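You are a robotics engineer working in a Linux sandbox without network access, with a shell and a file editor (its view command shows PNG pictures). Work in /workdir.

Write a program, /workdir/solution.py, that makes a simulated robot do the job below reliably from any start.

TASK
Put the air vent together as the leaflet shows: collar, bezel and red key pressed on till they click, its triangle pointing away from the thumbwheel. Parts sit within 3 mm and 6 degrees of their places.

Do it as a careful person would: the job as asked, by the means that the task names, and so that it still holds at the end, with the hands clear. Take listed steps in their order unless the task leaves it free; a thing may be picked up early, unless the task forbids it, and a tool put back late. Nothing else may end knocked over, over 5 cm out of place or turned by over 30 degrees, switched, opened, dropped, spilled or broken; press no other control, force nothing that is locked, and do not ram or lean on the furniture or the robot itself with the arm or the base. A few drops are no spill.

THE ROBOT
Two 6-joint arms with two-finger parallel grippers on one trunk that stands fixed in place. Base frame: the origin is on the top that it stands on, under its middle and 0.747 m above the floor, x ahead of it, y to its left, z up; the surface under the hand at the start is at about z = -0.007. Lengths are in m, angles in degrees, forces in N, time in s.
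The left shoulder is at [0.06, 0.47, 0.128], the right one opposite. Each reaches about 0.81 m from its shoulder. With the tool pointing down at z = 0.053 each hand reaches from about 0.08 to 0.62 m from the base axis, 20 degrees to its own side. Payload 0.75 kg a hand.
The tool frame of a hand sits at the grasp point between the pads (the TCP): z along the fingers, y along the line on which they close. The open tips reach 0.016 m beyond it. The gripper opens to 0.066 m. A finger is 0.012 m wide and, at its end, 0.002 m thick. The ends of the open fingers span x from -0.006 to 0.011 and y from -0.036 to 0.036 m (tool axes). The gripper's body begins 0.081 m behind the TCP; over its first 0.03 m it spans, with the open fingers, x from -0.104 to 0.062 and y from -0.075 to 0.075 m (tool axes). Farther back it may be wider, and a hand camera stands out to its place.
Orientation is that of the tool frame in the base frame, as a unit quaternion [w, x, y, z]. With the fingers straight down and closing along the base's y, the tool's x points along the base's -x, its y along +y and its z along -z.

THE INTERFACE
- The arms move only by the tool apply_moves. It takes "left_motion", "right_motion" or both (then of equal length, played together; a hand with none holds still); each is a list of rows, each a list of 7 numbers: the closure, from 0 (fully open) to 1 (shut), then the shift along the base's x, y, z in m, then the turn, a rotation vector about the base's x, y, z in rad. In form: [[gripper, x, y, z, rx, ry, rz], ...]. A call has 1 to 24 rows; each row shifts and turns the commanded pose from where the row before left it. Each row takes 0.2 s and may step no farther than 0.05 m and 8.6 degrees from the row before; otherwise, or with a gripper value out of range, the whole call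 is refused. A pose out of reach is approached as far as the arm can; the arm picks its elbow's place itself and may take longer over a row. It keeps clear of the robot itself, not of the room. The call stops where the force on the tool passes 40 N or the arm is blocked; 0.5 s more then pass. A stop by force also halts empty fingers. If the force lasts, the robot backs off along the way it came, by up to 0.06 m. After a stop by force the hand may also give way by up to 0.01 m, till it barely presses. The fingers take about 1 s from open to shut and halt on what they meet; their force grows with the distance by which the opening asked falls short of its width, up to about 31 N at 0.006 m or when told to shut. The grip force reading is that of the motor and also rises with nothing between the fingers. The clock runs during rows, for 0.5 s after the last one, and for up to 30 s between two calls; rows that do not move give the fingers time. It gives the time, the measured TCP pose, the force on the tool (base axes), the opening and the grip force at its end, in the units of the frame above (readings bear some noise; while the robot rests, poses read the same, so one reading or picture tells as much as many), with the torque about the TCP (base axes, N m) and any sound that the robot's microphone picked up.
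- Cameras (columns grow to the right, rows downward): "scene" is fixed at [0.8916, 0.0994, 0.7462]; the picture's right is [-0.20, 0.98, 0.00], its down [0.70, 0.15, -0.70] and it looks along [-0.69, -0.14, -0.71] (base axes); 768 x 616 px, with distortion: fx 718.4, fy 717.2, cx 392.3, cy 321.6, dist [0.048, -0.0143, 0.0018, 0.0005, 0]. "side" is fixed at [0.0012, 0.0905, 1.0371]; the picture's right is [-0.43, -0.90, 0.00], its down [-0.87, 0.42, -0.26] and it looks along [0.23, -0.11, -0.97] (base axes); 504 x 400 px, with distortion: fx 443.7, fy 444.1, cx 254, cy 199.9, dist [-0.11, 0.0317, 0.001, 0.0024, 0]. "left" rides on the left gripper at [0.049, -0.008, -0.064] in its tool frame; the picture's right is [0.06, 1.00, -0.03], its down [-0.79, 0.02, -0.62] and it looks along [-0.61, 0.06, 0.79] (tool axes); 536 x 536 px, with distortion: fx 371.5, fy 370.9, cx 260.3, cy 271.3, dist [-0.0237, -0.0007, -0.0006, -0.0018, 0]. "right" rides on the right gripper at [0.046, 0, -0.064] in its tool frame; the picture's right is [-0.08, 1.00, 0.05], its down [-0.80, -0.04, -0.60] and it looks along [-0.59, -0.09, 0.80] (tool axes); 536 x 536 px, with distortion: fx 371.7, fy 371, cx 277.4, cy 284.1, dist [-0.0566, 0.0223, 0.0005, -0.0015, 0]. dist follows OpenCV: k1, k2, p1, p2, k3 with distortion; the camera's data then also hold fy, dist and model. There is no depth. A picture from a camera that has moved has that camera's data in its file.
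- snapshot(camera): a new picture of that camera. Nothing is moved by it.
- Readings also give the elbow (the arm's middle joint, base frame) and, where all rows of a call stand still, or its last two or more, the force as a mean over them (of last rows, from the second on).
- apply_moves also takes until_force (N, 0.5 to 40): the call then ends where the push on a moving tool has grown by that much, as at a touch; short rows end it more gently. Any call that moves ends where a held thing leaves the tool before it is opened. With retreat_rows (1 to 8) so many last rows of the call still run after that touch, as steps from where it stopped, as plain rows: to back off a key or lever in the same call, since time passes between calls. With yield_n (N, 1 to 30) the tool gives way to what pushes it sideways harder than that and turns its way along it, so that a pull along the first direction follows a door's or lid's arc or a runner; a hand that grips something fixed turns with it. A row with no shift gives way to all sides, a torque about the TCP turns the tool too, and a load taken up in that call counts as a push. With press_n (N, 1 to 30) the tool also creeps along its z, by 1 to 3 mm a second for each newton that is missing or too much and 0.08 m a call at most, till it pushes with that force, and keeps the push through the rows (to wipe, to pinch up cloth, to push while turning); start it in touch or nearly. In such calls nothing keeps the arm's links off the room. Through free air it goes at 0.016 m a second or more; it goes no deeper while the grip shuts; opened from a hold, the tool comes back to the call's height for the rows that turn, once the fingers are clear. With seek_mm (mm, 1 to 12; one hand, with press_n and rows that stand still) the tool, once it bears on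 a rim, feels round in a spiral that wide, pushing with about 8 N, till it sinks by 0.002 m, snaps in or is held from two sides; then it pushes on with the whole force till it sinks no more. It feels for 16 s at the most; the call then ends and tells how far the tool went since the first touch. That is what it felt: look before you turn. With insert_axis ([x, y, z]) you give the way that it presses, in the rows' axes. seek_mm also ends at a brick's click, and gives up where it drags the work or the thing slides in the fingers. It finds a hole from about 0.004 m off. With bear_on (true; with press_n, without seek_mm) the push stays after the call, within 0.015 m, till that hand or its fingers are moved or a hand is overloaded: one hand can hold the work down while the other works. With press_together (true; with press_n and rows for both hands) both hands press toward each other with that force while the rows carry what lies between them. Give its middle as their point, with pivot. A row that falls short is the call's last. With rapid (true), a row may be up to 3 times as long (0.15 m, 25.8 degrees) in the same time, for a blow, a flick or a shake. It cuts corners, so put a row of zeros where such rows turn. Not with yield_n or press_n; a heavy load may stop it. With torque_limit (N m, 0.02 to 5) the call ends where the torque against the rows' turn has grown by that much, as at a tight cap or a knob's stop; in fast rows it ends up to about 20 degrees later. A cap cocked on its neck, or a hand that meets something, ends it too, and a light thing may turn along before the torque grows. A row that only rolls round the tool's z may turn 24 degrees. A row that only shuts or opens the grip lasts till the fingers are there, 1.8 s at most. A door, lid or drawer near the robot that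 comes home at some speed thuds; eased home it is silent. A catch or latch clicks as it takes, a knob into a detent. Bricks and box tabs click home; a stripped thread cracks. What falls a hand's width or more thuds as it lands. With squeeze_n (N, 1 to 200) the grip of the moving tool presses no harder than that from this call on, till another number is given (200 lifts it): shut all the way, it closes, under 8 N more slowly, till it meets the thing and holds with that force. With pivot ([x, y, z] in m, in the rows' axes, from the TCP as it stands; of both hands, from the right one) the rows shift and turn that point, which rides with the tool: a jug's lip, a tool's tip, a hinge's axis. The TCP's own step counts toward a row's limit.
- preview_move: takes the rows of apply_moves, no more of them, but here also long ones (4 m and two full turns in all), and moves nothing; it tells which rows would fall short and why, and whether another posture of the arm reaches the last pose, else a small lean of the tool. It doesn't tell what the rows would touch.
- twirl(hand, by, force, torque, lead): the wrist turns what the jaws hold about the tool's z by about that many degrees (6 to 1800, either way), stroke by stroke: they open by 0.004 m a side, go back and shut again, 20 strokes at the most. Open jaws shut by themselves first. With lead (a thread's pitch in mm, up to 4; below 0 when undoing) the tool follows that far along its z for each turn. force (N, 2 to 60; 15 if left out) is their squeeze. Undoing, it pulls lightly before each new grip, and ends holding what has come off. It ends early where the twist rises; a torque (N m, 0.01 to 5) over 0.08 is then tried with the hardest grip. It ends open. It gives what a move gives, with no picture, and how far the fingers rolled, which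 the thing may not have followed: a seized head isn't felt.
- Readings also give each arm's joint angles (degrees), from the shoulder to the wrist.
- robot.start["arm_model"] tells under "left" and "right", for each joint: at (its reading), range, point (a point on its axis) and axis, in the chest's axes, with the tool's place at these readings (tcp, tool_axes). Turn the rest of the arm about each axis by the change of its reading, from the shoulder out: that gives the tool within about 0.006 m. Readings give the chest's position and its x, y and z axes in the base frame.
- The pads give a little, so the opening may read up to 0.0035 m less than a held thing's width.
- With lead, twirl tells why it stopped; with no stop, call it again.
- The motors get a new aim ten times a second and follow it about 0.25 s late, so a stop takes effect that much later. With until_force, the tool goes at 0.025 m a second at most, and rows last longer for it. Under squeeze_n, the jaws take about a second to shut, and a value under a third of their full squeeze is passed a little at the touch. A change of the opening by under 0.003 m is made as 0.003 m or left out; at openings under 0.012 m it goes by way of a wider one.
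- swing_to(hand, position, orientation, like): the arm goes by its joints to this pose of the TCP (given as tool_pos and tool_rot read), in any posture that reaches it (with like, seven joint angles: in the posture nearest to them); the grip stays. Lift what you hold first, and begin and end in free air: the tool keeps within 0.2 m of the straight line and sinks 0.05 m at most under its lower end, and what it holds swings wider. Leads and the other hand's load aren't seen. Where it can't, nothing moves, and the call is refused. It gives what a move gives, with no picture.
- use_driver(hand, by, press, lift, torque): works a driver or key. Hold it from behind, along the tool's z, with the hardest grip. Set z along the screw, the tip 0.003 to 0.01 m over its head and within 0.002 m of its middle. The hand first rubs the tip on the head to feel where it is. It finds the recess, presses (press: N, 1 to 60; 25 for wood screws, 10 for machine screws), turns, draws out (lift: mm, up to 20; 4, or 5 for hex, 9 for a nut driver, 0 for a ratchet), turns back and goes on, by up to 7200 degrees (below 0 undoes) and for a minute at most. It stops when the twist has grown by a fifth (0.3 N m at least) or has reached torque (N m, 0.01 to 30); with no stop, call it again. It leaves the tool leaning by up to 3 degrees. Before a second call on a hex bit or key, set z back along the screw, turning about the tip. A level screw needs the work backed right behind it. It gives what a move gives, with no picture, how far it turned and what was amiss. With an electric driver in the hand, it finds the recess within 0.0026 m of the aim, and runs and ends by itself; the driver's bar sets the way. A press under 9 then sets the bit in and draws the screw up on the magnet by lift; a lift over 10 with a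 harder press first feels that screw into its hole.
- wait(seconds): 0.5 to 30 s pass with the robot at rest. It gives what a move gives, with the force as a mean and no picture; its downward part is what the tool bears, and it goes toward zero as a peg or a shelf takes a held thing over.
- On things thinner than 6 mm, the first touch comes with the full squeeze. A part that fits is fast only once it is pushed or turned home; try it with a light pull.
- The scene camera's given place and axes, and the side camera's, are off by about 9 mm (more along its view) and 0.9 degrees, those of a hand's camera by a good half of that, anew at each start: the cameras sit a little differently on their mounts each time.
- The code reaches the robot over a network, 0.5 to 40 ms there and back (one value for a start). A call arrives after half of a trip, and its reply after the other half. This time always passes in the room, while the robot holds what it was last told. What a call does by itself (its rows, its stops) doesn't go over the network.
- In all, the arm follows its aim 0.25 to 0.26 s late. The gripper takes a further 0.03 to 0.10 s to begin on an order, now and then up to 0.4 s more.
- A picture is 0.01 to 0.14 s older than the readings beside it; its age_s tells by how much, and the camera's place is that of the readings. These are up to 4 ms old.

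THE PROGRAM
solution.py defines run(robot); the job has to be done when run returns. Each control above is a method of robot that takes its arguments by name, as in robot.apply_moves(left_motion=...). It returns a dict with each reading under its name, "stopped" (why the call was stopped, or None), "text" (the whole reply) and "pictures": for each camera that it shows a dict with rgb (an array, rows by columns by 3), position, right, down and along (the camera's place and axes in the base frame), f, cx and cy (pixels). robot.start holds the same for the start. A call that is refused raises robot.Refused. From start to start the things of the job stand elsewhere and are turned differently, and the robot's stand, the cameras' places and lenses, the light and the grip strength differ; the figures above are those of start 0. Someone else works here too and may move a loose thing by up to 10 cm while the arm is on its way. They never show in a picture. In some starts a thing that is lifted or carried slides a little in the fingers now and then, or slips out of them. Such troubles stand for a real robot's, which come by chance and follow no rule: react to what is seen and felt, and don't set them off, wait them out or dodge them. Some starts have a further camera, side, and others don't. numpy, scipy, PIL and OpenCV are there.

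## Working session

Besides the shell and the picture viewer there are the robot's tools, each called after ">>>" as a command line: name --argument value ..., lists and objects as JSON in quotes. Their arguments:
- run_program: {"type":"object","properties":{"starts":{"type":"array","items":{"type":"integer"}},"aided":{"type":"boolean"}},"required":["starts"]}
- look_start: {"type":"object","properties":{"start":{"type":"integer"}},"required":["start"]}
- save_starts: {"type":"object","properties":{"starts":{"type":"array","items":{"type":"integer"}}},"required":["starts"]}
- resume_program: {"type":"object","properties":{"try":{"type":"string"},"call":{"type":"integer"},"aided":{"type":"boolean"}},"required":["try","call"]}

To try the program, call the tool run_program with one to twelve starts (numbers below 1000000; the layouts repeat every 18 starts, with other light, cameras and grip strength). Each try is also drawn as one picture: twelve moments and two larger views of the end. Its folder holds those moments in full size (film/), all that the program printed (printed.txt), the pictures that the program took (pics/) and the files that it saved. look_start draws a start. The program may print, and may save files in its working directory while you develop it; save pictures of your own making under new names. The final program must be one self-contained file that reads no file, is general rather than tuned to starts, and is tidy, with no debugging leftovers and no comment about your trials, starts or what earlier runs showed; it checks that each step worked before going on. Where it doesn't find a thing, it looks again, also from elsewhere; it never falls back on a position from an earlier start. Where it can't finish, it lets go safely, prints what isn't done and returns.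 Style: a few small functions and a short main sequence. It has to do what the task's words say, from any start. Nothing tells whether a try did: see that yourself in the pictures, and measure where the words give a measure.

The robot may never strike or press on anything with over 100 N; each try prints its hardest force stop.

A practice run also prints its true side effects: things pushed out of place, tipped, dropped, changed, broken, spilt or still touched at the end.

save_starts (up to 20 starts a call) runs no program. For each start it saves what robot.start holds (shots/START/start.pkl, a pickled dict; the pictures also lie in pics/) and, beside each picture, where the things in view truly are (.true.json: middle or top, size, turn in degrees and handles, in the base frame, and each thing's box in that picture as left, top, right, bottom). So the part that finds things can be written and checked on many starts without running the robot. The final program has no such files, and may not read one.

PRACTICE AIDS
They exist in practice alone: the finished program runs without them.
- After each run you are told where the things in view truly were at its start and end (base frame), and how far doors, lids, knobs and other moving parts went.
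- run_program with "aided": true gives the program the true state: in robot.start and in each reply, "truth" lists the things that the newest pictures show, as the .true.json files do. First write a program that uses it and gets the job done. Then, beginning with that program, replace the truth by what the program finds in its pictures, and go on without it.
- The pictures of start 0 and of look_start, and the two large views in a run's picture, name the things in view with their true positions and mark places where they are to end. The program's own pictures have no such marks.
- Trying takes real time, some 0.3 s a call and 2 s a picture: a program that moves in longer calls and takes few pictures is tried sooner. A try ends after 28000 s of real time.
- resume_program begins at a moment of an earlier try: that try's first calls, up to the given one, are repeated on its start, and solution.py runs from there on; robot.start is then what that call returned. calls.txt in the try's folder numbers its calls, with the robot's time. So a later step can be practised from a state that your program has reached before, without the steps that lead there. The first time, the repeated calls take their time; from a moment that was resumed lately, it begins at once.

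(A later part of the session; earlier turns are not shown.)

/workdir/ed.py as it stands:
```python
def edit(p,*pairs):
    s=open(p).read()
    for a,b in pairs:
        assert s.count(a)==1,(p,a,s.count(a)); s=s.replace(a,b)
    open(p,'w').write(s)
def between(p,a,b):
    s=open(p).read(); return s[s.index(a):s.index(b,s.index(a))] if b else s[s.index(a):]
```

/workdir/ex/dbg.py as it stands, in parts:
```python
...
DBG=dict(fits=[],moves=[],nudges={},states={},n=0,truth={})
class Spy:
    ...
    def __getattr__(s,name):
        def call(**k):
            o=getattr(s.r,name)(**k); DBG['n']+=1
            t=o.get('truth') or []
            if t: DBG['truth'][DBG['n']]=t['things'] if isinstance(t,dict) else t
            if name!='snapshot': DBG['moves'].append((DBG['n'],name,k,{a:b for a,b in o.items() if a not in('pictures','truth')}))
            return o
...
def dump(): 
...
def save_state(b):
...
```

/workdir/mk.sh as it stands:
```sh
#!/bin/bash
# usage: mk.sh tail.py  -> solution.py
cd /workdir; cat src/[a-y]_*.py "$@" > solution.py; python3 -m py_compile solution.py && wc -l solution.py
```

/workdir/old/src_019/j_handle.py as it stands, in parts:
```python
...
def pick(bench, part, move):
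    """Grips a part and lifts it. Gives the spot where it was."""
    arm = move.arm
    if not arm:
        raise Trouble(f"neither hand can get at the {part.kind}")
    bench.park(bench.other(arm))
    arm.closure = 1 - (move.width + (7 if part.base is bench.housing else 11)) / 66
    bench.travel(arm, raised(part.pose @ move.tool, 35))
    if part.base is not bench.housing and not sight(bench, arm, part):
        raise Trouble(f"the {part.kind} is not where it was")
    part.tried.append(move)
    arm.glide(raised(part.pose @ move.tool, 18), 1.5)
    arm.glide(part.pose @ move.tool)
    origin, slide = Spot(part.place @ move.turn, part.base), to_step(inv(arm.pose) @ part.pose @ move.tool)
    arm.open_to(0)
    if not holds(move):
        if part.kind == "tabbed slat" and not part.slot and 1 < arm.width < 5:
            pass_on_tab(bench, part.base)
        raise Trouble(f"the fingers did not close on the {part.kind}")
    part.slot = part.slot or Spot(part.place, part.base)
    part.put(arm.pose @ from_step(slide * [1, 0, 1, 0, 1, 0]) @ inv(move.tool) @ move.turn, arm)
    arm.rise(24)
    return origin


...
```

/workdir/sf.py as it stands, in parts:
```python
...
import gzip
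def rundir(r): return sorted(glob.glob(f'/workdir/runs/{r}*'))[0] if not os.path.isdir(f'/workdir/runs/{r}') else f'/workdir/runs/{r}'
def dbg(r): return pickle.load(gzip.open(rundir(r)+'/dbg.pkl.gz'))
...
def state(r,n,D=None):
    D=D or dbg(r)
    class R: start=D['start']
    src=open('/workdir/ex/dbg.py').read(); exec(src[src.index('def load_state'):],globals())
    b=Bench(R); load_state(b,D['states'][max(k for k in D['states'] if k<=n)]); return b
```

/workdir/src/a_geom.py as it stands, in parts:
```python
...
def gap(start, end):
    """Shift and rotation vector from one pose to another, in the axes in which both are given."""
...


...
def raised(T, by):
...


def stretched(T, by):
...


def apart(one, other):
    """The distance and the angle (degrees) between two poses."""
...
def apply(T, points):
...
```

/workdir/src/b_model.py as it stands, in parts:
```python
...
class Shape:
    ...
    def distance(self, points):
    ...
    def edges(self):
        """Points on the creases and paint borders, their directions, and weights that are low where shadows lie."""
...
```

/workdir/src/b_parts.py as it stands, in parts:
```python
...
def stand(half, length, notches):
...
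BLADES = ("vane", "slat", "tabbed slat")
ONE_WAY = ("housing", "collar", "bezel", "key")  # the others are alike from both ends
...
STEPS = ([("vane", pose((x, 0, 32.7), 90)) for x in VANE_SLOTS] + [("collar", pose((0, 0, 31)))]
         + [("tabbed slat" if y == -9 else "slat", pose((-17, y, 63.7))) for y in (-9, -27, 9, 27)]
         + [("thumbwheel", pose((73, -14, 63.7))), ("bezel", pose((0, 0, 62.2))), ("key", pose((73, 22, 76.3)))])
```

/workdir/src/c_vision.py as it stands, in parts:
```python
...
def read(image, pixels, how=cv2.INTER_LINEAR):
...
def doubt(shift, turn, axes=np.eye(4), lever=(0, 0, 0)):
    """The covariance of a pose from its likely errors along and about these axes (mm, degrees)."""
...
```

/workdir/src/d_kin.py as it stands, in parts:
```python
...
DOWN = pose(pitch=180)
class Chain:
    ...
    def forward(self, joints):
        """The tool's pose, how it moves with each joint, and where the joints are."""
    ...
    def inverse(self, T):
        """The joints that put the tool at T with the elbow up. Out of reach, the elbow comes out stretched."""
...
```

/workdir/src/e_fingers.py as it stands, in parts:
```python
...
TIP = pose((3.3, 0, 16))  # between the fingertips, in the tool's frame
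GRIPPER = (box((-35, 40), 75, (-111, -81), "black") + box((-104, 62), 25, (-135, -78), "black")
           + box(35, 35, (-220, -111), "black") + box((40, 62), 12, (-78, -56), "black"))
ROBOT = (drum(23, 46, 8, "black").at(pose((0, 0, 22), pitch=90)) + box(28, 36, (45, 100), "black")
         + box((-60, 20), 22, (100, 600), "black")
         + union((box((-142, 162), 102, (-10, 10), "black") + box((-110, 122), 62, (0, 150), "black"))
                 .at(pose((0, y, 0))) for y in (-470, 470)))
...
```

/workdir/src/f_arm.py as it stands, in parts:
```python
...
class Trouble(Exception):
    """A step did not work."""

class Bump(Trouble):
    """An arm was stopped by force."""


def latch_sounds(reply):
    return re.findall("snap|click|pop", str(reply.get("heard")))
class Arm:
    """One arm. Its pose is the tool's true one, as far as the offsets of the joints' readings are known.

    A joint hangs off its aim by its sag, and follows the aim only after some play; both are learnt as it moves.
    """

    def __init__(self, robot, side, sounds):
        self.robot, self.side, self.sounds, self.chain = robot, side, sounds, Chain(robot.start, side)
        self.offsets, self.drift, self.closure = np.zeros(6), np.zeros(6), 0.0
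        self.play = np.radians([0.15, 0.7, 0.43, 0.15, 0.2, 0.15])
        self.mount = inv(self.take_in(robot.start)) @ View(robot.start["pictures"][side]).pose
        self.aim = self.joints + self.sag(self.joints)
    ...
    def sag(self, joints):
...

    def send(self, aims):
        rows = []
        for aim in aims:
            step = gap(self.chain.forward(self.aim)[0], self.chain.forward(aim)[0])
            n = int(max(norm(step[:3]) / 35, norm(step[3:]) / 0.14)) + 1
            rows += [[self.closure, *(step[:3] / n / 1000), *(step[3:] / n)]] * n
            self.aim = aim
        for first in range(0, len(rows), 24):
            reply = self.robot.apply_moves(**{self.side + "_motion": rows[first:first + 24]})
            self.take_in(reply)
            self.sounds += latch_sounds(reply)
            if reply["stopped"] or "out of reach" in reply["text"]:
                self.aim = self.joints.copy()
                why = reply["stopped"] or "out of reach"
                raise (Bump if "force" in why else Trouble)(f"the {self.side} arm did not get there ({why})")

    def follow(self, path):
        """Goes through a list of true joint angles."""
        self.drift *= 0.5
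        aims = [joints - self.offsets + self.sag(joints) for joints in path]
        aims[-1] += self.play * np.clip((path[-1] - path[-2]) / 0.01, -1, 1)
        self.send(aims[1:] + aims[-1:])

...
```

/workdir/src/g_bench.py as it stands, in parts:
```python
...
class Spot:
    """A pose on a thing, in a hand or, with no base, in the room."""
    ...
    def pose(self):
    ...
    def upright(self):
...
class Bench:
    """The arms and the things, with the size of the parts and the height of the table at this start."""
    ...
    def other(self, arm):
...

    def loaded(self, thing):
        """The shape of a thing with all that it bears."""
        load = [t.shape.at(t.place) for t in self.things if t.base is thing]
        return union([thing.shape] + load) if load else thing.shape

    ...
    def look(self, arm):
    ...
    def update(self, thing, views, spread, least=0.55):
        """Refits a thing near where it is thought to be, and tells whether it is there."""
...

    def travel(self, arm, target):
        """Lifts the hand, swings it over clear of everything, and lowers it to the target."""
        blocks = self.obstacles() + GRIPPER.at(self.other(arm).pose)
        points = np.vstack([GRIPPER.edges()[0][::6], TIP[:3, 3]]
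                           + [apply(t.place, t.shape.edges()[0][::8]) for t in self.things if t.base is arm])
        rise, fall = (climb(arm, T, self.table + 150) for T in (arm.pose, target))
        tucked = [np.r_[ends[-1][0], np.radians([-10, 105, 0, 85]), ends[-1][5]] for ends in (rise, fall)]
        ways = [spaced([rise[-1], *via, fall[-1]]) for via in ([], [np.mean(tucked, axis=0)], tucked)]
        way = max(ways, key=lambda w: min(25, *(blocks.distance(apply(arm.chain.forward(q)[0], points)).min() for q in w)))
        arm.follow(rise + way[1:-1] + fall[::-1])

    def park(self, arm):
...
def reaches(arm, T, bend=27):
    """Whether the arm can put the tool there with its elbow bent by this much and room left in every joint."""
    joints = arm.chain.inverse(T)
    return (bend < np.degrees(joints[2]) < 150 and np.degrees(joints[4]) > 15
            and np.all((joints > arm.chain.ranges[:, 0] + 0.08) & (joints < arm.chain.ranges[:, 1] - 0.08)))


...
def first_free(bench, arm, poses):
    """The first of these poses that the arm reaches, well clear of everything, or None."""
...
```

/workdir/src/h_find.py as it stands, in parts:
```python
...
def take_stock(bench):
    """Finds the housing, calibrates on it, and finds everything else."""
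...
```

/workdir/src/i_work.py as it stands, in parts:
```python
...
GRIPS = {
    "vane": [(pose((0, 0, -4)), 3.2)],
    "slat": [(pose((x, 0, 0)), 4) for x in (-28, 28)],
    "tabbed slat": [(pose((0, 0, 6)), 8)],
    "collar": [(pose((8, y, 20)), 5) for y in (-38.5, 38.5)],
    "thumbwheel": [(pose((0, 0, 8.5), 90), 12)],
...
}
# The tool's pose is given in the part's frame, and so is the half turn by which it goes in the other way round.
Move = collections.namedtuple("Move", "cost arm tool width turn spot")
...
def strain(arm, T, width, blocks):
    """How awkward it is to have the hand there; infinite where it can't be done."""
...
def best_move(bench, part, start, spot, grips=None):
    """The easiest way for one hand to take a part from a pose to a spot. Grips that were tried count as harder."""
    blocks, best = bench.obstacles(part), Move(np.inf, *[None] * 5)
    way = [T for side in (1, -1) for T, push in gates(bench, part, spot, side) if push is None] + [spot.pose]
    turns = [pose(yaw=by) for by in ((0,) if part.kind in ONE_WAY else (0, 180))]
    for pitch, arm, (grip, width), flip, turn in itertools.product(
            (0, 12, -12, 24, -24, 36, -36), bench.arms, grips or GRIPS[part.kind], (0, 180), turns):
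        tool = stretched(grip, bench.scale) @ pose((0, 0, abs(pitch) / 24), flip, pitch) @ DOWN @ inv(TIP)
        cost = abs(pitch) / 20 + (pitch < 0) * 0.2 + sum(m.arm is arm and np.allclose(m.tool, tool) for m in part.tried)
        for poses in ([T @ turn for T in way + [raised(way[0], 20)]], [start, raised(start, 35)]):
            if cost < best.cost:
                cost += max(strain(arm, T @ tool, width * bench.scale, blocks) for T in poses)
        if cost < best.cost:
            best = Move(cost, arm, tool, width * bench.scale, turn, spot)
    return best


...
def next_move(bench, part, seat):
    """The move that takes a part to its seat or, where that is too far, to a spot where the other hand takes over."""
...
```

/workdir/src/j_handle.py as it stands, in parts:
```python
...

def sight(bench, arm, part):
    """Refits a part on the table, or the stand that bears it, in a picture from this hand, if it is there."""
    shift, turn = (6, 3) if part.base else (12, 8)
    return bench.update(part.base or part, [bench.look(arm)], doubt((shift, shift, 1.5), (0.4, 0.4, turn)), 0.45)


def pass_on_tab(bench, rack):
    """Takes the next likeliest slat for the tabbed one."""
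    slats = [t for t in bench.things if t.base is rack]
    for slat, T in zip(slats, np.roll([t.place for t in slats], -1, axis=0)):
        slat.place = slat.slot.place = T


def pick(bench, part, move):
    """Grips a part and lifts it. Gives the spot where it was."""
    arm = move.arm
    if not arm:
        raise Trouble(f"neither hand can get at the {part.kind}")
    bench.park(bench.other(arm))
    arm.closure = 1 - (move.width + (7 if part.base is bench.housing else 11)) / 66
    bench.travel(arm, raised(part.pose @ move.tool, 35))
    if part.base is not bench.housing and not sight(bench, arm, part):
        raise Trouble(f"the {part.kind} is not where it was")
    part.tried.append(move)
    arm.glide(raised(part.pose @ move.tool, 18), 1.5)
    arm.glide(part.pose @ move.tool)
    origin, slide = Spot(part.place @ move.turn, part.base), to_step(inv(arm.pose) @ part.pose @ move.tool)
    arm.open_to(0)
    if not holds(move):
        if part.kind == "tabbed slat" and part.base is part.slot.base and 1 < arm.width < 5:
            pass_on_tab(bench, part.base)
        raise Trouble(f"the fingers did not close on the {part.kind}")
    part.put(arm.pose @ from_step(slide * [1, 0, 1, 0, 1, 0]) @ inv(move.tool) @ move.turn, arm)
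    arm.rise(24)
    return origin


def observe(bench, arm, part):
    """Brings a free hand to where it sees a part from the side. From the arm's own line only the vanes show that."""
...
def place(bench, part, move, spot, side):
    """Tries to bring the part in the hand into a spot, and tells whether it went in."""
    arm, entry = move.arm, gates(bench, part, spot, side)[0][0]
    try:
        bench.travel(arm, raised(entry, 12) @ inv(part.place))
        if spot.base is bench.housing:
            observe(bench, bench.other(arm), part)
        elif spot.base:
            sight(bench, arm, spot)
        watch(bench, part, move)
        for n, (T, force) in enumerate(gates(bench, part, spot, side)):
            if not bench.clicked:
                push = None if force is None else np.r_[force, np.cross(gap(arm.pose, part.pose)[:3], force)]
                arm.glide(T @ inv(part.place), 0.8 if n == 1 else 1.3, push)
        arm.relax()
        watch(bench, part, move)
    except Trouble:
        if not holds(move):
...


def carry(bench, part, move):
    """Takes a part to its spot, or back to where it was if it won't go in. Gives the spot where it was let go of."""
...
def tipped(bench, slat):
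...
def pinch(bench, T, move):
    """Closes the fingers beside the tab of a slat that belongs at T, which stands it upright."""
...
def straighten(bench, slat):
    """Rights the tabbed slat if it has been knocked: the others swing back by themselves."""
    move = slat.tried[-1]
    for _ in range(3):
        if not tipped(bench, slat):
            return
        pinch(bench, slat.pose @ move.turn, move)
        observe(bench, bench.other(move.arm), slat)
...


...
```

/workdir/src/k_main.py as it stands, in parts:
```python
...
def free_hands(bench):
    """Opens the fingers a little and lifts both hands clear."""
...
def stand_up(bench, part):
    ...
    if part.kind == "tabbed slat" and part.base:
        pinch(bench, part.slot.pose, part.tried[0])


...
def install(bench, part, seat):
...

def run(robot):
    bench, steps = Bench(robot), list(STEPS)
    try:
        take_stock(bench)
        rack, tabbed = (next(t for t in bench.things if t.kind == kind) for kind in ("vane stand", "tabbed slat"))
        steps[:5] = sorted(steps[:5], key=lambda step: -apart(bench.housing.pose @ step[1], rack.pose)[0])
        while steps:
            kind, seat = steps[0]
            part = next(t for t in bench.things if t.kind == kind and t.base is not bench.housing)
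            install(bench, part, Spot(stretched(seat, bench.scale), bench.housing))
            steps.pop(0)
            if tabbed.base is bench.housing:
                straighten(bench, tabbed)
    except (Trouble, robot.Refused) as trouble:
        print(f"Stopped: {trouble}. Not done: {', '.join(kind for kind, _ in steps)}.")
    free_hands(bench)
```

```bash
cd /workdir && cat > /tmp/e1.py <<'E'
import sys; sys.path.insert(0,'/workdir')
from ed import edit
edit('src/f_arm.py',
('''    def send(self, aims):
        rows = []
        for aim in aims:
            step = gap(self.chain.forward(self.aim)[0], self.chain.forward(aim)[0])
            n = int(max(norm(step[:3]) / 35, norm(step[3:]) / 0.14)) + 1
            rows += [[self.closure, *(step[:3] / n / 1000), *(step[3:] / n)]] * n
            self.aim = aim
''','''    def aims(self, path):
        return [joints - self.offsets + self.sag(joints) for joints in path]

    def steps(self, aims):
        poses = [self.chain.forward(aim)[0] for aim in [self.aim] + aims]
        return [gap(a, b) / [1000, 1000, 1000, 1, 1, 1] for a, b in zip(poses, poses[1:])]

    def may_follow(self, path):
        rows = [[0.5, *step] for step in self.steps(self.aims(path))]
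        return "short" not in self.robot.preview_move(**{self.side + "_motion": rows})["text"]

    def send(self, aims):
        rows = []
        for step in self.steps(aims):
            n = int(max(norm(step[:3]) / 0.035, norm(step[3:]) / 0.14)) + 1
            rows += [[self.closure, *step / n]] * n
        self.aim = aims[-1]
'''),
('''        aims = [joints - self.offsets + self.sag(joints) for joints in path]
        aims[-1] +=''','''        aims = self.aims(path)
        aims[-1] +='''),
('''A joint hangs off its aim by its sag, and follows the aim only after some play; both are learnt as it moves.''',
 '''A joint hangs off its aim by its sag, which is learnt as it moves, and follows the aim only after some play.'''),
('''class Bump(Trouble):
    """An arm was stopped by force."""


''',''),
('''                why = reply["stopped"] or "out of reach"
                raise (Bump if "force" in why else Trouble)(f"the {self.side} arm did not get there ({why})")''',
'''                raise Trouble(f"the {self.side} arm did not get there ({reply['stopped'] or 'out of reach'})")'''))
edit('src/g_bench.py',
('''    def travel(self, arm, target):
        """Lifts the hand, swings it over clear of everything, and lowers it to the target."""
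''','''    def route(self, arm, target):
        """The joints that lift the hand, swing it over clear of everything, and lower it to the target."""
'''),
('self.table + 150) for T','self.table + 180) for T'),
('''        arm.follow(rise + way[1:-1] + fall[::-1])
''','''        return rise + way[1:-1] + fall[::-1]

    def travel(self, arm, target):
        arm.follow(self.route(arm, target))

    def allows(self, arm, T):
        """Whether the robot lets the hand come so near to its own body, and a little nearer."""
        if ROBOT.distance(apply(T, GRIPPER.edges()[0][::6])).min() > 70:
            return True
        nearby = [arm.chain.inverse(pose((x, y, -4)) @ T) for x in (-3, 3) for y in (-3, 3)]
        path = self.route(arm, T)
        return arm.may_follow(path[::len(path) // 19 + 1] + nearby)
'''),
('np.degrees(joints[2]) < 150','np.degrees(joints[2]) < 160'))
edit('src/i_work.py',
('''# The tool's pose is given in the part's frame, and so is the half turn by which it goes in the other way round.''',
'''# The tool's pose is given in the part's frame, after a turn that swaps the part's ends or swings it on its pins.'''),
('''    turns = [pose(yaw=by) for by in ((0,) if part.kind in ONE_WAY else (0, 180))]
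    for pitch, arm, (grip, width), flip, turn in itertools.product(
            (0, 12, -12, 24, -24, 36, -36), bench.arms, grips or GRIPS[part.kind], (0, 180), turns):
        tool = stretched(grip, bench.scale) @ pose((0, 0, abs(pitch) / 24), flip, pitch) @ DOWN @ inv(TIP)
        cost = abs(pitch) / 20 + (pitch < 0) * 0.2 + sum(m.arm is arm and np.allclose(m.tool, tool) for m in part.tried)
        for poses in ([T @ turn for T in way + [raised(way[0], 20)]], [start, raised(start, 35)]):
            if cost < best.cost:
                cost += max(strain(arm, T @ tool, width * bench.scale, blocks) for T in poses)
        if cost < best.cost:
            best = Move(cost, arm, tool, width * bench.scale, turn, spot)
''','''    swaps = (0,) if part.kind in ONE_WAY else (0, 180)
    swings = (0, 15, -15, 30, -30) if part.kind in BLADES and not grips else (0,)
    for swing, pitch, arm, (grip, width), flip, swap in itertools.product(
            swings, (0, 12, -12, 24, -24, 36, -36, 48, -48), bench.arms, grips or GRIPS[part.kind], (0, 180), swaps):
        tool = stretched(grip, bench.scale) @ pose((0, 0, abs(pitch) / 24), flip, pitch) @ DOWN @ inv(TIP)
        turn, cost = pose(yaw=swap, roll=swing), abs(swing) / 12 + abs(pitch) / 20 + (pitch < 0) * 0.2
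        cost += 3 * (abs(pitch) > 40) + sum(m.arm is arm and np.allclose(m.tool, tool) for m in part.tried)
        for poses in (way + [raised(way[0], 20)], [start @ turn, raised(start @ turn, 35)]):
            if cost < best.cost:
                cost += max(strain(arm, T @ tool, width * bench.scale, blocks) for T in poses)
        if cost < best.cost and all(bench.allows(arm, T @ tool) for T in (start @ turn, spot.pose)):
            best = Move(cost, arm, tool, width * bench.scale, turn, spot)
'''))
edit('src/j_handle.py',
('''def sight(bench, arm, part):
    """Refits a part on the table, or the stand that bears it, in a picture from this hand, if it is there."""
    shift, turn = (6, 3) if part.base else (12, 8)
    return bench.update(part.base or part, [bench.look(arm)], doubt((shift, shift, 1.5), (0.4, 0.4, turn)), 0.45)
''','''def sight(bench, arm, part, shift, least):
    """Refits a part on the table, or the stand that bears it, in a picture from this hand, if it is there."""
    spread = doubt((shift, shift, 1.5), (0.4, 0.4, shift * 0.6))
    return part.base is bench.housing or bench.update(part.base or part, [bench.look(arm)], spread, least)


def approach(bench, part, move):
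    """Brings the hand over a part, looking first between wide open fingers and then from close by."""
    arm, tool = move.arm, move.turn @ move.tool
    bench.park(bench.other(arm))
    T = first_free(bench, arm, (raised(part.pose @ tool, by) for by in (100, 120, 80, 60)))
    if T is not None:
        arm.closure = 0.0
        bench.travel(arm, T)
        if not sight(bench, arm, part, 10, 0.55):
            return False
    arm.closure = 1 - (move.width + (7 if part.base is bench.housing else 11)) / 66
    bench.travel(arm, raised(part.pose @ tool, 35))
    return sight(bench, arm, part, *((3, 0.4) if T is None else (1.5, 0.3)))
'''),
('''    bench.park(bench.other(arm))
    arm.closure = 1 - (move.width + (7 if part.base is bench.housing else 11)) / 66
    bench.travel(arm, raised(part.pose @ move.tool, 35))
    if part.base is not bench.housing and not sight(bench, arm, part):
        raise Trouble(f"the {part.kind} is not where it was")
    part.tried.append(move)
''','''    part.tried.append(move)
    if not approach(bench, part, move):
        raise Trouble(f"the {part.kind} is not where it was")
    part.place = part.place @ move.turn
'''),
('Spot(part.place @ move.turn, part.base)','Spot(part.place, part.base)'),
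(' @ inv(move.tool) @ move.turn, arm)',' @ inv(move.tool), arm)'),
('sight(bench, arm, spot)','sight(bench, arm, spot, 4, 0.45)'),
('pinch(bench, slat.pose @ move.turn, move)','pinch(bench, slat.pose, move)'))
E
python3 /tmp/e1.py; grep -n "Bump\|\.turn" src/* ex/dbg.py ex/full.py ex/drop*.py | cut -c1-150
```

```text
src/j_handle.py:31:    arm, tool = move.arm, move.turn @ move.tool
src/j_handle.py:59:    part.place = part.place @ move.turn
ex/dbg.py:43:    DBG['states'][DBG['n']]=pickle.dumps(dict(arms=[{k:v for k,v in a.__dict__.items() if k not in('robot','chain','sounds')} for a in b.
```

```bash
cd /workdir && cat > /tmp/e2.py <<'E'
import sys; sys.path.insert(0,'/workdir')
from ed import edit
edit('src/j_handle.py',
('np.roll([t.place for t in slats], -1, axis=0)','np.roll([t.slot.place for t in slats], -1, axis=0)'),
('''    """Rights the tabbed slat if it has been knocked: the others swing back by themselves."""
    move = slat.tried[-1]
    for _ in range(3):
        if not tipped(bench, slat):
            return
        pinch(''','''    """Rights the tabbed slat if it has been knocked. If it jams on its neighbours, they go back to their stand."""
    move, fitted = slat.tried[-1], [t for t in bench.things if t.base is bench.housing]
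    for attempt in range(4):
        if not tipped(bench, slat):
            return
        if attempt == 2 and all(t.kind != "bezel" for t in fitted):
            for other in [t for t in fitted if t.kind == "slat" and apart(t.pose, slat.pose)[0] < 25]:
                bench.sounds.clear()
                carry(bench, other, best_move(bench, other, other.pose, other.slot))
        pinch('''))
edit('src/k_main.py',
('pinch(bench, part.slot.pose, part.tried[0])','pinch(bench, part.slot.pose @ part.tried[0].turn, part.tried[0])'),
('''def run(robot):
    bench, steps = Bench(robot), list(STEPS)
    try:
        take_stock(bench)
        rack, tabbed = (next(t for t in bench.things if t.kind == kind) for kind in ("vane stand", "tabbed slat"))
        steps[:5] = sorted(steps[:5], key=lambda step: -apart(bench.housing.pose @ step[1], rack.pose)[0])
        while steps:
            kind, seat = steps[0]
            part = next(t for t in bench.things if t.kind == kind and t.base is not bench.housing)
            install(bench, part, Spot(stretched(seat, bench.scale), bench.housing))
            steps.pop(0)
            if tabbed.base is bench.housing:
                straighten(bench, tabbed)
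    except (Trouble, robot.Refused) as trouble:
        print(f"Stopped: {trouble}. Not done: {', '.join(kind for kind, _ in steps)}.")
    free_hands(bench)''','''def seats(bench):
    """The leaflet's steps, with the vanes' seats that are farthest from their stand taken first."""
    steps = [(kind, Spot(stretched(seat, bench.scale), bench.housing)) for kind, seat in STEPS]
    return sorted(steps[:5], key=lambda step: -apart(step[1].pose, bench.loose("vane stand").pose)[0]) + steps[5:]


def run(robot):
    bench, steps, done = Bench(robot), STEPS, []
    try:
        take_stock(bench)
        steps, tabbed = seats(bench), bench.loose("tabbed slat")
        while steps:
            kind, seat = steps[0]
            install(bench, bench.loose(kind), seat)
            steps.pop(0)
            if tabbed.base is bench.housing:
                steps = [("slat", seat) for seat in straighten(bench, tabbed)] + steps
    except (Trouble, robot.Refused) as trouble:
        print(f"Stopped: {trouble}. Not done: {', '.join(kind for kind, _ in steps)}.")
    free_hands(bench)'''),
('bench, steps, done = Bench(robot), STEPS, []','bench, steps = Bench(robot), STEPS'))
edit('src/g_bench.py',
('''    def loaded(self, thing):''','''    def loose(self, kind):
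        return next(t for t in self.things if t.kind == kind and t.base is not self.housing)

    def loaded(self, thing):'''))
edit('src/j_handle.py',
('''    """Rights the tabbed slat if it has been knocked. If it jams on its neighbours, they go back to their stand."""''',
'''    """Rights the tabbed slat if it has been knocked. Yields the seats of neighbours that jam it and are taken out."""'''),
('''            for other in [t for t in fitted if t.kind == "slat" and apart(t.pose, slat.pose)[0] < 25]:
                bench.sounds.clear()
                carry(''','''            for other in [t for t in fitted if t.kind == "slat" and apart(t.pose, slat.pose)[0] < 25 and not t.tried[5:]]:
                yield Spot(other.place, other.base)
                carry('''))
E
python3 /tmp/e2.py; sed -n '/^def tipped/,/^def pressing_pose/p' src/j_handle.py
```

```text
def tipped(bench, slat):
    views, poses = vent_views(bench), [slat.pose @ pose(roll=by) for by in (0, 45, -45, 80, -80)]
    fits = [polish(views, slat.shape, T, T, doubt(1, (4, 1, 1), T), bench.around(slat, T)) for T in poses]
    return np.argmax([f.score for f in fits]) > 0


def pinch(bench, T, move):
    """Closes the fingers beside the tab of a slat that belongs at T, which stands it upright."""
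    arm, tool = move.arm, T @ pose((28, 0, -9)) @ move.tool
    bench.park(bench.other(arm))
    arm.closure = 1 - 24 * bench.scale / 66
    bench.travel(arm, raised(tool, 35))
    for height in (18, 0):
        arm.glide(raised(tool, height), 1.5)
    for width in (5, 12):
        arm.open_to(width)
    arm.rise(24)


def straighten(bench, slat):
    """Rights the tabbed slat if it has been knocked. Yields the seats of neighbours that jam it and are taken out."""
    move, fitted = slat.tried[-1], [t for t in bench.things if t.base is bench.housing]
    for attempt in range(4):
        if not tipped(bench, slat):
            return
        if attempt == 2 and all(t.kind != "bezel" for t in fitted):
            for other in [t for t in fitted if t.kind == "slat" and apart(t.pose, slat.pose)[0] < 25 and not t.tried[5:]]:
                yield Spot(other.place, other.base)
                carry(bench, other, best_move(bench, other, other.pose, other.slot))
        pinch(bench, slat.pose, move)
        observe(bench, bench.other(move.arm), slat)
    print("The tabbed slat may still be leaning.")


def pressing_pose(bench, arm, point, lean):
```

```bash
cd /workdir && cat > /tmp/e3.py <<'E'
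import sys; sys.path.insert(0,'/workdir')
from ed import edit
s=open('src/j_handle.py').read(); old=s[s.index('def straighten'):s.index('def pressing_pose')]
edit('src/j_handle.py',(old,'''def straighten(bench, slat, tries=2):
    """Rights the tabbed slat if it has been knocked (the others swing back by themselves). Tells if it is upright."""
    if not tipped(bench, slat):
        return True
    if tries:
        pinch(bench, slat.pose, slat.tried[-1])
        observe(bench, bench.other(slat.tried[-1].arm), slat)
    return tries > 0 and straighten(bench, slat, tries - 1)


'''))
edit('src/k_main.py',
('''def seats(bench):''','''def unjam(bench, slat):
    """Takes the slats that jam the tabbed one back to their stand. Gives the steps that have to be done again."""
    covered = any(t.kind == "bezel" and t.base is bench.housing for t in bench.things)
    beside = [t for t in bench.things if t.kind == "slat" and apart(t.pose, slat.pose)[0] < 25]
    if covered or not beside or max(len(t.tried) for t in beside) > 5:
        print("The tabbed slat may still be leaning.")
        return []
    steps = [("slat", Spot(t.place, t.base)) for t in beside]
    for neighbour in beside:
        install(bench, neighbour, neighbour.slot)
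    pinch(bench, slat.pose, slat.tried[-1])
    straighten(bench, slat)
    return steps


def seats(bench):'''),
('''            if tabbed.base is bench.housing:
                steps = [("slat", seat) for seat in straighten(bench, tabbed)] + steps''','''            if tabbed.base is bench.housing and not straighten(bench, tabbed):
                steps = unjam(bench, tabbed) + steps'''))
E
python3 /tmp/e3.py; cat > ex/reach.py <<'E'


def run(robot):
    bench=Bench(Spy(robot))
    try:
        take_stock(bench); save_state(bench); steps=seats(bench); t0=time.time()
        for part in bench.things:
            seat=next((s for k,s in steps if k==part.kind),None)
            if seat:
                n=DBG['n']; m=next_move(bench,part,seat)
                if DBG['n']>n or m.cost>3: print(part.kind,part.pose[:2,3].round(),'cost %.1f'%m.cost,'previews',DBG['n']-n,*(m.arm and (m.arm.side,'swing',Rotation.from_matrix(m.turn[:3,:3]).as_euler('ZYX',True)[2].round(),'lean',np.degrees(np.arccos(-m.tool[2,2])).round(),m.spot is seat) or ()))
        print('t',round(time.time()-t0))
    finally: dump()
E
python3 - <<'E'
import sys; sys.path.insert(0,'/workdir')
from ed import edit
edit('/workdir/ex/dbg.py',("if name!='snapshot':","if name=='apply_moves':"))
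E
./mk.sh ex/dbg.py ex/reach.py; grep -c preview runs/023_start329/calls.txt
```

```text
1469 solution.py
914
```

>>> run_program --starts '[329,347,341,359,377,346]' --aided true

```text
start 329: the program ran to its end; ended at 144 s after 100 calls; force stops 0; side effects: none; picture: runs/024_start329/film.png
truly, at the start (base frame, m): short vane middle [0.159, -0.212, 0.012], turned 165.0 degrees; short vane middle [0.15, -0.243, 0.012], turned 165.0 degrees; short vane middle [0.142, -0.274, 0.012], turned 165.0 degrees; short vane middle [0.134, -0.304, 0.012], turned 165.0 degrees; short vane middle [0.125, -0.335, 0.012], turned 165.0 degrees; long slat middle [0.134, 0.224, 0.012], turned 92.0 degrees; tabbed slat middle [0.163, 0.225, 0.015], turned -88.0 degrees; long slat middle [0.104, 0.223, 0.012], turned 92.0 degrees; long slat middle [0.193, 0.225, 0.012], turned -88.0 degrees; thumbwheel middle [0.137, -0.075, 0.008], turned 92.0 degrees; vent collar middle [0.401, 0.222, 0.009], turned -89.0 degrees; vent bezel middle [0.371, -0.31, 0.0], turned -81.0 degrees; hazard key middle [0.151, 0.064, -0.003], turned -91.0 degrees; wheel stand middle [0.397, -0.052, 0.005], turned -144.0 degrees; vent housing middle [0.252, -0.039, 0.017], turned -94.0 degrees; leaflet middle [0.574, -0.093, 0.124], turned -91.0 degrees
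truly, at the end (base frame, m): short vane middle [0.159, -0.212, 0.012], turned 165.0 degrees; short vane middle [0.15, -0.243, 0.012], turned 165.0 degrees; short vane middle [0.142, -0.274, 0.012], turned 165.0 degrees; short vane middle [0.134, -0.304, 0.012], turned 165.0 degrees; short vane middle [0.125, -0.335, 0.012], turned 165.0 degrees; long slat middle [0.134, 0.224, 0.012], turned 92.0 degrees; tabbed slat middle [0.163, 0.225, 0.015], turned -88.0 degrees; long slat middle [0.104, 0.223, 0.012], turned 92.0 degrees; long slat middle [0.193, 0.225, 0.012], turned -88.0 degrees; thumbwheel middle [0.137, -0.075, 0.008], turned 92.0 degrees; vent collar middle [0.401, 0.222, 0.009], turned -89.0 degrees; vent bezel middle [0.371, -0.31, 0.0], turned -81.0 degrees; hazard key middle [0.151, 0.064, -0.003], turned -91.0 degrees; vane stand middle [0.142, -0.274, 0.005], turned -15.0 degrees; slat stand middle [0.149, 0.224, 0.005], turned -88.0 degrees; vent housing middle [0.252, -0.039, 0.017], turned -94.0 degrees
vane [ 129. -334.] cost 2.5 previews 32 right swing 30.0 lean 0.0 True
vane [ 137. -304.] cost 1.2 previews 8 right swing 15.0 lean 0.0 True
vane [ 145. -273.] cost 0.8 previews 2 right swing 0.0 lean 0.0 True
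key [152.  64.] cost 0.3 previews 1 right swing 0.0 lean 0.0 True
thumbwheel [138. -74.] cost 0.0 previews 2 right swing 0.0 lean 0.0 True
t 24

start 347: the program ran to its end; ended at 144 s after 99 calls; force stops 0; side effects: none; picture: runs/024_start347/film.png
truly, at the start (base frame, m): short vane middle [0.159, -0.212, 0.012], turned 165.0 degrees; short vane middle [0.15, -0.243, 0.012], turned 165.0 degrees; short vane middle [0.142, -0.274, 0.012], turned 165.0 degrees; short vane middle [0.134, -0.304, 0.012], turned 165.0 degrees; short vane middle [0.125, -0.335, 0.012], turned 165.0 degrees; long slat middle [0.134, 0.224, 0.012], turned 92.0 degrees; tabbed slat middle [0.163, 0.225, 0.015], turned -88.0 degrees; long slat middle [0.104, 0.223, 0.012], turned 92.0 degrees; long slat middle [0.193, 0.225, 0.012], turned -88.0 degrees; thumbwheel middle [0.137, -0.075, 0.008], turned 92.0 degrees; vent collar middle [0.401, 0.222, 0.009], turned -89.0 degrees; vent bezel middle [0.371, -0.31, 0.0], turned -81.0 degrees; hazard key middle [0.151, 0.064, -0.003], turned -91.0 degrees; detailing brush middle [0.582, 0.402, 0.0], turned -36.0 degrees; vane stand middle [0.142, -0.274, 0.005], turned -15.0 degrees; vent housing middle [0.252, -0.039, 0.017], turned -94.0 degrees
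truly, at the end (base frame, m): short vane middle [0.159, -0.212, 0.012], turned 165.0 degrees; short vane middle [0.15, -0.243, 0.012], turned 165.0 degrees; short vane middle [0.142, -0.274, 0.012], turned 165.0 degrees; short vane middle [0.134, -0.304, 0.012], turned 165.0 degrees; short vane middle [0.125, -0.335, 0.012], turned 165.0 degrees; long slat middle [0.134, 0.224, 0.012], turned 92.0 degrees; tabbed slat middle [0.163, 0.225, 0.015], turned -88.0 degrees; long slat middle [0.104, 0.223, 0.012], turned 92.0 degrees; long slat middle [0.193, 0.225, 0.012], turned -88.0 degrees; thumbwheel middle [0.137, -0.075, 0.008], turned 92.0 degrees; vent collar middle [0.401, 0.222, 0.009], turned -89.0 degrees; vent bezel middle [0.371, -0.31, 0.0], turned -81.0 degrees; hazard key middle [0.151, 0.064, -0.003], turned -91.0 degrees; vane stand middle [0.142, -0.274, 0.005], turned -15.0 degrees; slat stand middle [0.149, 0.224, 0.005], turned -88.0 degrees; vent housing middle [0.252, -0.039, 0.017], turned -94.0 degrees
vane [ 128. -334.] cost 2.5 previews 33 right swing 30.0 lean 0.0 True
vane [ 137. -304.] cost 1.2 previews 6 right swing 15.0 lean 0.0 True
vane [ 145. -273.] cost 0.7 previews 2 right swing 0.0 lean 0.0 True
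key [151.  63.] cost 0.3 previews 1 right swing 0.0 lean 0.0 True
thumbwheel [138. -77.] cost 0.0 previews 2 right swing 0.0 lean 0.0 True
t 24

start 341: the program ran to its end; ended at 222 s after 102 calls; force stops 0; side effects: none; picture: runs/024_start341/film.png
truly, at the start (base frame, m): short vane middle [0.248, 0.211, 0.015], turned 165.0 degrees; short vane middle [0.24, 0.181, 0.015], turned 165.0 degrees; short vane middle [0.232, 0.151, 0.015], turned 165.0 degrees; short vane middle [0.225, 0.12, 0.015], turned 165.0 degrees; short vane middle [0.217, 0.09, 0.015], turned 166.0 degrees; long slat middle [0.283, -0.354, 0.015], turned -100.0 degrees; tabbed slat middle [0.226, -0.343, 0.018], turned -100.0 degrees; long slat middle [0.197, -0.338, 0.015], turned 80.0 degrees; long slat middle [0.254, -0.349, 0.015], turned 80.0 degrees; thumbwheel middle [0.109, -0.342, 0.011], turned -151.0 degrees; vent collar middle [0.41, 0.241, 0.012], turned -49.0 degrees; vent bezel middle [0.379, -0.284, 0.003], turned -95.0 degrees; hazard key middle [0.118, -0.139, 0.0], turned -36.0 degrees; detailing brush middle [0.607, 0.368, 0.005], turned -39.0 degrees; slat stand middle [0.24, -0.346, 0.008], turned -100.0 degrees; vent housing middle [0.276, -0.09, 0.019], turned -90.0 degrees
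truly, at the end (base frame, m): short vane middle [0.248, 0.211, 0.015], turned 165.0 degrees; short vane middle [0.24, 0.181, 0.015], turned 165.0 degrees; short vane middle [0.232, 0.151, 0.015], turned 165.0 degrees; short vane middle [0.225, 0.12, 0.015], turned 165.0 degrees; short vane middle [0.217, 0.09, 0.015], turned 166.0 degrees; long slat middle [0.283, -0.354, 0.015], turned -100.0 degrees; tabbed slat middle [0.226, -0.343, 0.018], turned -100.0 degrees; long slat middle [0.197, -0.338, 0.015], turned 80.0 degrees; long slat middle [0.254, -0.349, 0.015], turned 80.0 degrees; thumbwheel middle [0.109, -0.342, 0.011], turned -151.0 degrees; vent collar middle [0.41, 0.241, 0.012], turned -49.0 degrees; vent bezel middle [0.379, -0.284, 0.003], turned -95.0 degrees; hazard key middle [0.118, -0.139, 0.0], turned -36.0 degrees; slat stand middle [0.24, -0.346, 0.008], turned -100.0 degrees; vane stand middle [0.232, 0.151, 0.008], turned -15.0 degrees; vent housing middle [0.276, -0.09, 0.019], turned -90.0 degrees
vane [238. 184.] cost 3.7 previews 0 right swing -30.0 lean 0.0 True
tabbed slat [ 225. -341.] cost 0.6 previews 3 right swing 0.0 lean 12.0 True
slat [ 196. -336.] cost 0.5 previews 2 right swing 0.0 lean 0.0 True
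key [ 118. -137.] cost 0.2 previews 1 right swing 0.0 lean 0.0 True
thumbwheel [ 108. -340.] cost 1.8 previews 7 right swing 0.0 lean 36.0 True
t 18

start 359: the program ran to its end; ended at 154 s after 69 calls; force stops 0; side effects: none; picture: runs/024_start359/film.png
truly, at the start (base frame, m): short vane middle [0.248, 0.211, 0.015], turned 165.0 degrees; short vane middle [0.24, 0.181, 0.015], turned 165.0 degrees; short vane middle [0.232, 0.151, 0.015], turned 165.0 degrees; short vane middle [0.225, 0.12, 0.015], turned 165.0 degrees; short vane middle [0.217, 0.09, 0.015], turned 166.0 degrees; long slat middle [0.283, -0.354, 0.015], turned -100.0 degrees; tabbed slat middle [0.226, -0.343, 0.018], turned -100.0 degrees; long slat middle [0.197, -0.338, 0.015], turned 80.0 degrees; long slat middle [0.254, -0.349, 0.015], turned 80.0 degrees; thumbwheel middle [0.109, -0.342, 0.011], turned -151.0 degrees; vent collar middle [0.41, 0.241, 0.012], turned -49.0 degrees; vent bezel middle [0.379, -0.284, 0.003], turned -95.0 degrees; hazard key middle [0.118, -0.139, 0.0], turned -36.0 degrees; cleaner bottle middle [0.607, -0.584, 0.097], turned -105.0 degrees; slat stand middle [0.24, -0.346, 0.008], turned -100.0 degrees; detailing brush middle [0.607, 0.368, 0.005], turned -39.0 degrees
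truly, at the end (base frame, m): short vane middle [0.248, 0.211, 0.015], turned 165.0 degrees; short vane middle [0.24, 0.181, 0.015], turned 165.0 degrees; short vane middle [0.232, 0.151, 0.015], turned 165.0 degrees; short vane middle [0.225, 0.12, 0.015], turned 165.0 degrees; short vane middle [0.217, 0.09, 0.015], turned 166.0 degrees; long slat middle [0.283, -0.354, 0.015], turned -100.0 degrees; tabbed slat middle [0.226, -0.343, 0.018], turned -100.0 degrees; long slat middle [0.197, -0.338, 0.015], turned 80.0 degrees; long slat middle [0.254, -0.349, 0.015], turned 80.0 degrees; thumbwheel middle [0.109, -0.342, 0.011], turned -151.0 degrees; vent collar middle [0.41, 0.241, 0.012], turned -49.0 degrees; vent bezel middle [0.379, -0.284, 0.003], turned -95.0 degrees; hazard key middle [0.118, -0.139, 0.0], turned -36.0 degrees; slat stand middle [0.24, -0.346, 0.008], turned -100.0 degrees; vane stand middle [0.232, 0.151, 0.008], turned -15.0 degrees; vent housing middle [0.276, -0.09, 0.019], turned -90.0 degrees
vane [239. 185.] cost 3.8 previews 0 right swing -30.0 lean 0.0 True
tabbed slat [ 226. -341.] cost 0.6 previews 3 right swing 0.0 lean 12.0 True
slat [ 197. -336.] cost 0.6 previews 2 right swing 0.0 lean 0.0 True
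key [ 117. -138.] cost 0.0 previews 2 right swing 0.0 lean 0.0 True
thumbwheel [ 110. -341.] cost 1.8 previews 7 right swing 0.0 lean 36.0 True
t 20

start 377: the program ran to its end; ended at 150 s after 68 calls; force stops 0; side effects: none; picture: runs/024_start377/film.png
truly, at the start (base frame, m): short vane middle [0.248, 0.211, 0.015], turned 165.0 degrees; short vane middle [0.24, 0.181, 0.015], turned 165.0 degrees; short vane middle [0.233, 0.151, 0.015], turned 165.0 degrees; short vane middle [0.225, 0.12, 0.015], turned 165.0 degrees; short vane middle [0.217, 0.09, 0.015], turned 166.0 degrees; long slat middle [0.283, -0.354, 0.015], turned -100.0 degrees; tabbed slat middle [0.225, -0.344, 0.018], turned -100.0 degrees; long slat middle [0.196, -0.338, 0.015], turned 80.0 degrees; long slat middle [0.254, -0.349, 0.015], turned 80.0 degrees; thumbwheel middle [0.109, -0.342, 0.011], turned -151.0 degrees; vent collar middle [0.41, 0.241, 0.012], turned -49.0 degrees; vent bezel middle [0.379, -0.284, 0.003], turned -95.0 degrees; hazard key middle [0.118, -0.139, 0.0], turned -36.0 degrees; slat stand middle [0.24, -0.346, 0.008], turned -100.0 degrees; detailing brush middle [0.607, 0.368, 0.005], turned -39.0 degrees; vent housing middle [0.276, -0.09, 0.019], turned -90.0 degrees
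truly, at the end (base frame, m): short vane middle [0.248, 0.211, 0.015], turned 165.0 degrees; short vane middle [0.24, 0.181, 0.015], turned 165.0 degrees; short vane middle [0.233, 0.151, 0.015], turned 165.0 degrees; short vane middle [0.225, 0.12, 0.015], turned 165.0 degrees; short vane middle [0.217, 0.09, 0.015], turned 166.0 degrees; long slat middle [0.283, -0.354, 0.015], turned -100.0 degrees; tabbed slat middle [0.225, -0.344, 0.018], turned -100.0 degrees; long slat middle [0.196, -0.338, 0.015], turned 80.0 degrees; long slat middle [0.254, -0.349, 0.015], turned 80.0 degrees; thumbwheel middle [0.109, -0.342, 0.011], turned -151.0 degrees; vent collar middle [0.41, 0.241, 0.012], turned -49.0 degrees; vent bezel middle [0.379, -0.284, 0.003], turned -95.0 degrees; hazard key middle [0.118, -0.139, 0.0], turned -36.0 degrees; slat stand middle [0.24, -0.346, 0.008], turned -100.0 degrees; vane stand middle [0.233, 0.151, 0.008], turned -15.0 degrees; vent housing middle [0.276, -0.09, 0.019], turned -90.0 degrees
vane [236. 183.] cost 3.6 previews 0 right swing -30.0 lean 0.0 True
tabbed slat [ 225. -341.] cost 0.6 previews 3 right swing 0.0 lean 12.0 True
slat [ 196. -336.] cost 0.6 previews 2 right swing 0.0 lean 0.0 True
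key [ 118. -137.] cost 0.2 previews 1 right swing 0.0 lean 0.0 True
thumbwheel [ 108. -339.] cost 1.8 previews 7 right swing 0.0 lean 36.0 True
t 19

start 346: the program ran to its end; ended at 142 s after 83 calls; force stops 0; side effects: none; picture: runs/024_start346/film.png
truly, at the start (base frame, m): short vane middle [0.184, -0.369, 0.01], turned 21.0 degrees; short vane middle [0.174, -0.341, 0.01], turned 21.0 degrees; short vane middle [0.163, -0.313, 0.01], turned -159.0 degrees; short vane middle [0.152, -0.285, 0.01], turned 21.0 degrees; short vane middle [0.142, -0.257, 0.01], turned -160.0 degrees; long slat middle [0.132, 0.228, 0.01], turned -87.0 degrees; tabbed slat middle [0.104, 0.227, 0.013], turned 93.0 degrees; long slat middle [0.16, 0.23, 0.01], turned -87.0 degrees; long slat middle [0.076, 0.225, 0.01], turned 93.0 degrees; thumbwheel middle [0.298, -0.016, 0.006], turned -46.0 degrees; vent collar middle [0.334, 0.241, 0.007], turned -102.0 degrees; vent bezel middle [0.372, -0.292, -0.001], turned 0.0 degrees; hazard key middle [0.06, -0.148, -0.004], turned 133.0 degrees; vent housing middle [0.208, -0.042, 0.014], turned -90.0 degrees; wheel stand middle [0.381, -0.091, 0.005], turned -85.0 degrees; leaflet middle [0.528, 0.043, 0.123], turned -91.0 degrees
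truly, at the end (base frame, m): short vane middle [0.184, -0.369, 0.01], turned 21.0 degrees; short vane middle [0.174, -0.341, 0.01], turned 21.0 degrees; short vane middle [0.163, -0.313, 0.01], turned -159.0 degrees; short vane middle [0.152, -0.285, 0.01], turned 21.0 degrees; short vane middle [0.142, -0.257, 0.01], turned -160.0 degrees; long slat middle [0.132, 0.228, 0.01], turned -87.0 degrees; tabbed slat middle [0.104, 0.227, 0.013], turned 93.0 degrees; long slat middle [0.16, 0.23, 0.01], turned -87.0 degrees; long slat middle [0.076, 0.225, 0.01], turned 93.0 degrees; thumbwheel middle [0.298, -0.016, 0.006], turned -46.0 degrees; vent collar middle [0.334, 0.241, 0.007], turned -102.0 degrees; vent bezel middle [0.372, -0.292, -0.001], turned 0.0 degrees; hazard key middle [0.06, -0.148, -0.004], turned 133.0 degrees; vane stand middle [0.163, -0.313, 0.003], turned -159.0 degrees; slat stand middle [0.118, 0.228, 0.003], turned 93.0 degrees; cleaner bottle middle [0.507, -0.52, 0.083], turned -64.0 degrees
vane [ 145. -259.] cost 0.1 previews 2 right swing 0.0 lean 0.0 True
vane [ 155. -287.] cost 0.6 previews 5 right swing 0.0 lean 12.0 True
vane [ 166. -315.] cost 0.9 previews 5 right swing 0.0 lean 12.0 True
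vane [ 176. -343.] cost 1.2 previews 6 right swing 0.0 lean 24.0 True
vane [ 187. -371.] cost 1.2 previews 6 right swing 0.0 lean 24.0 True
slat [ 82. 226.] cost 0.0 previews 1 left swing 0.0 lean 0.0 True
key [  63. -154.] cost 0.3 previews 3 right swing 0.0 lean 0.0 True
t 7
```

```bash
cd /workdir && ./mk.sh ex/dbg.py ex/full.py
```

```text
1488 solution.py
```

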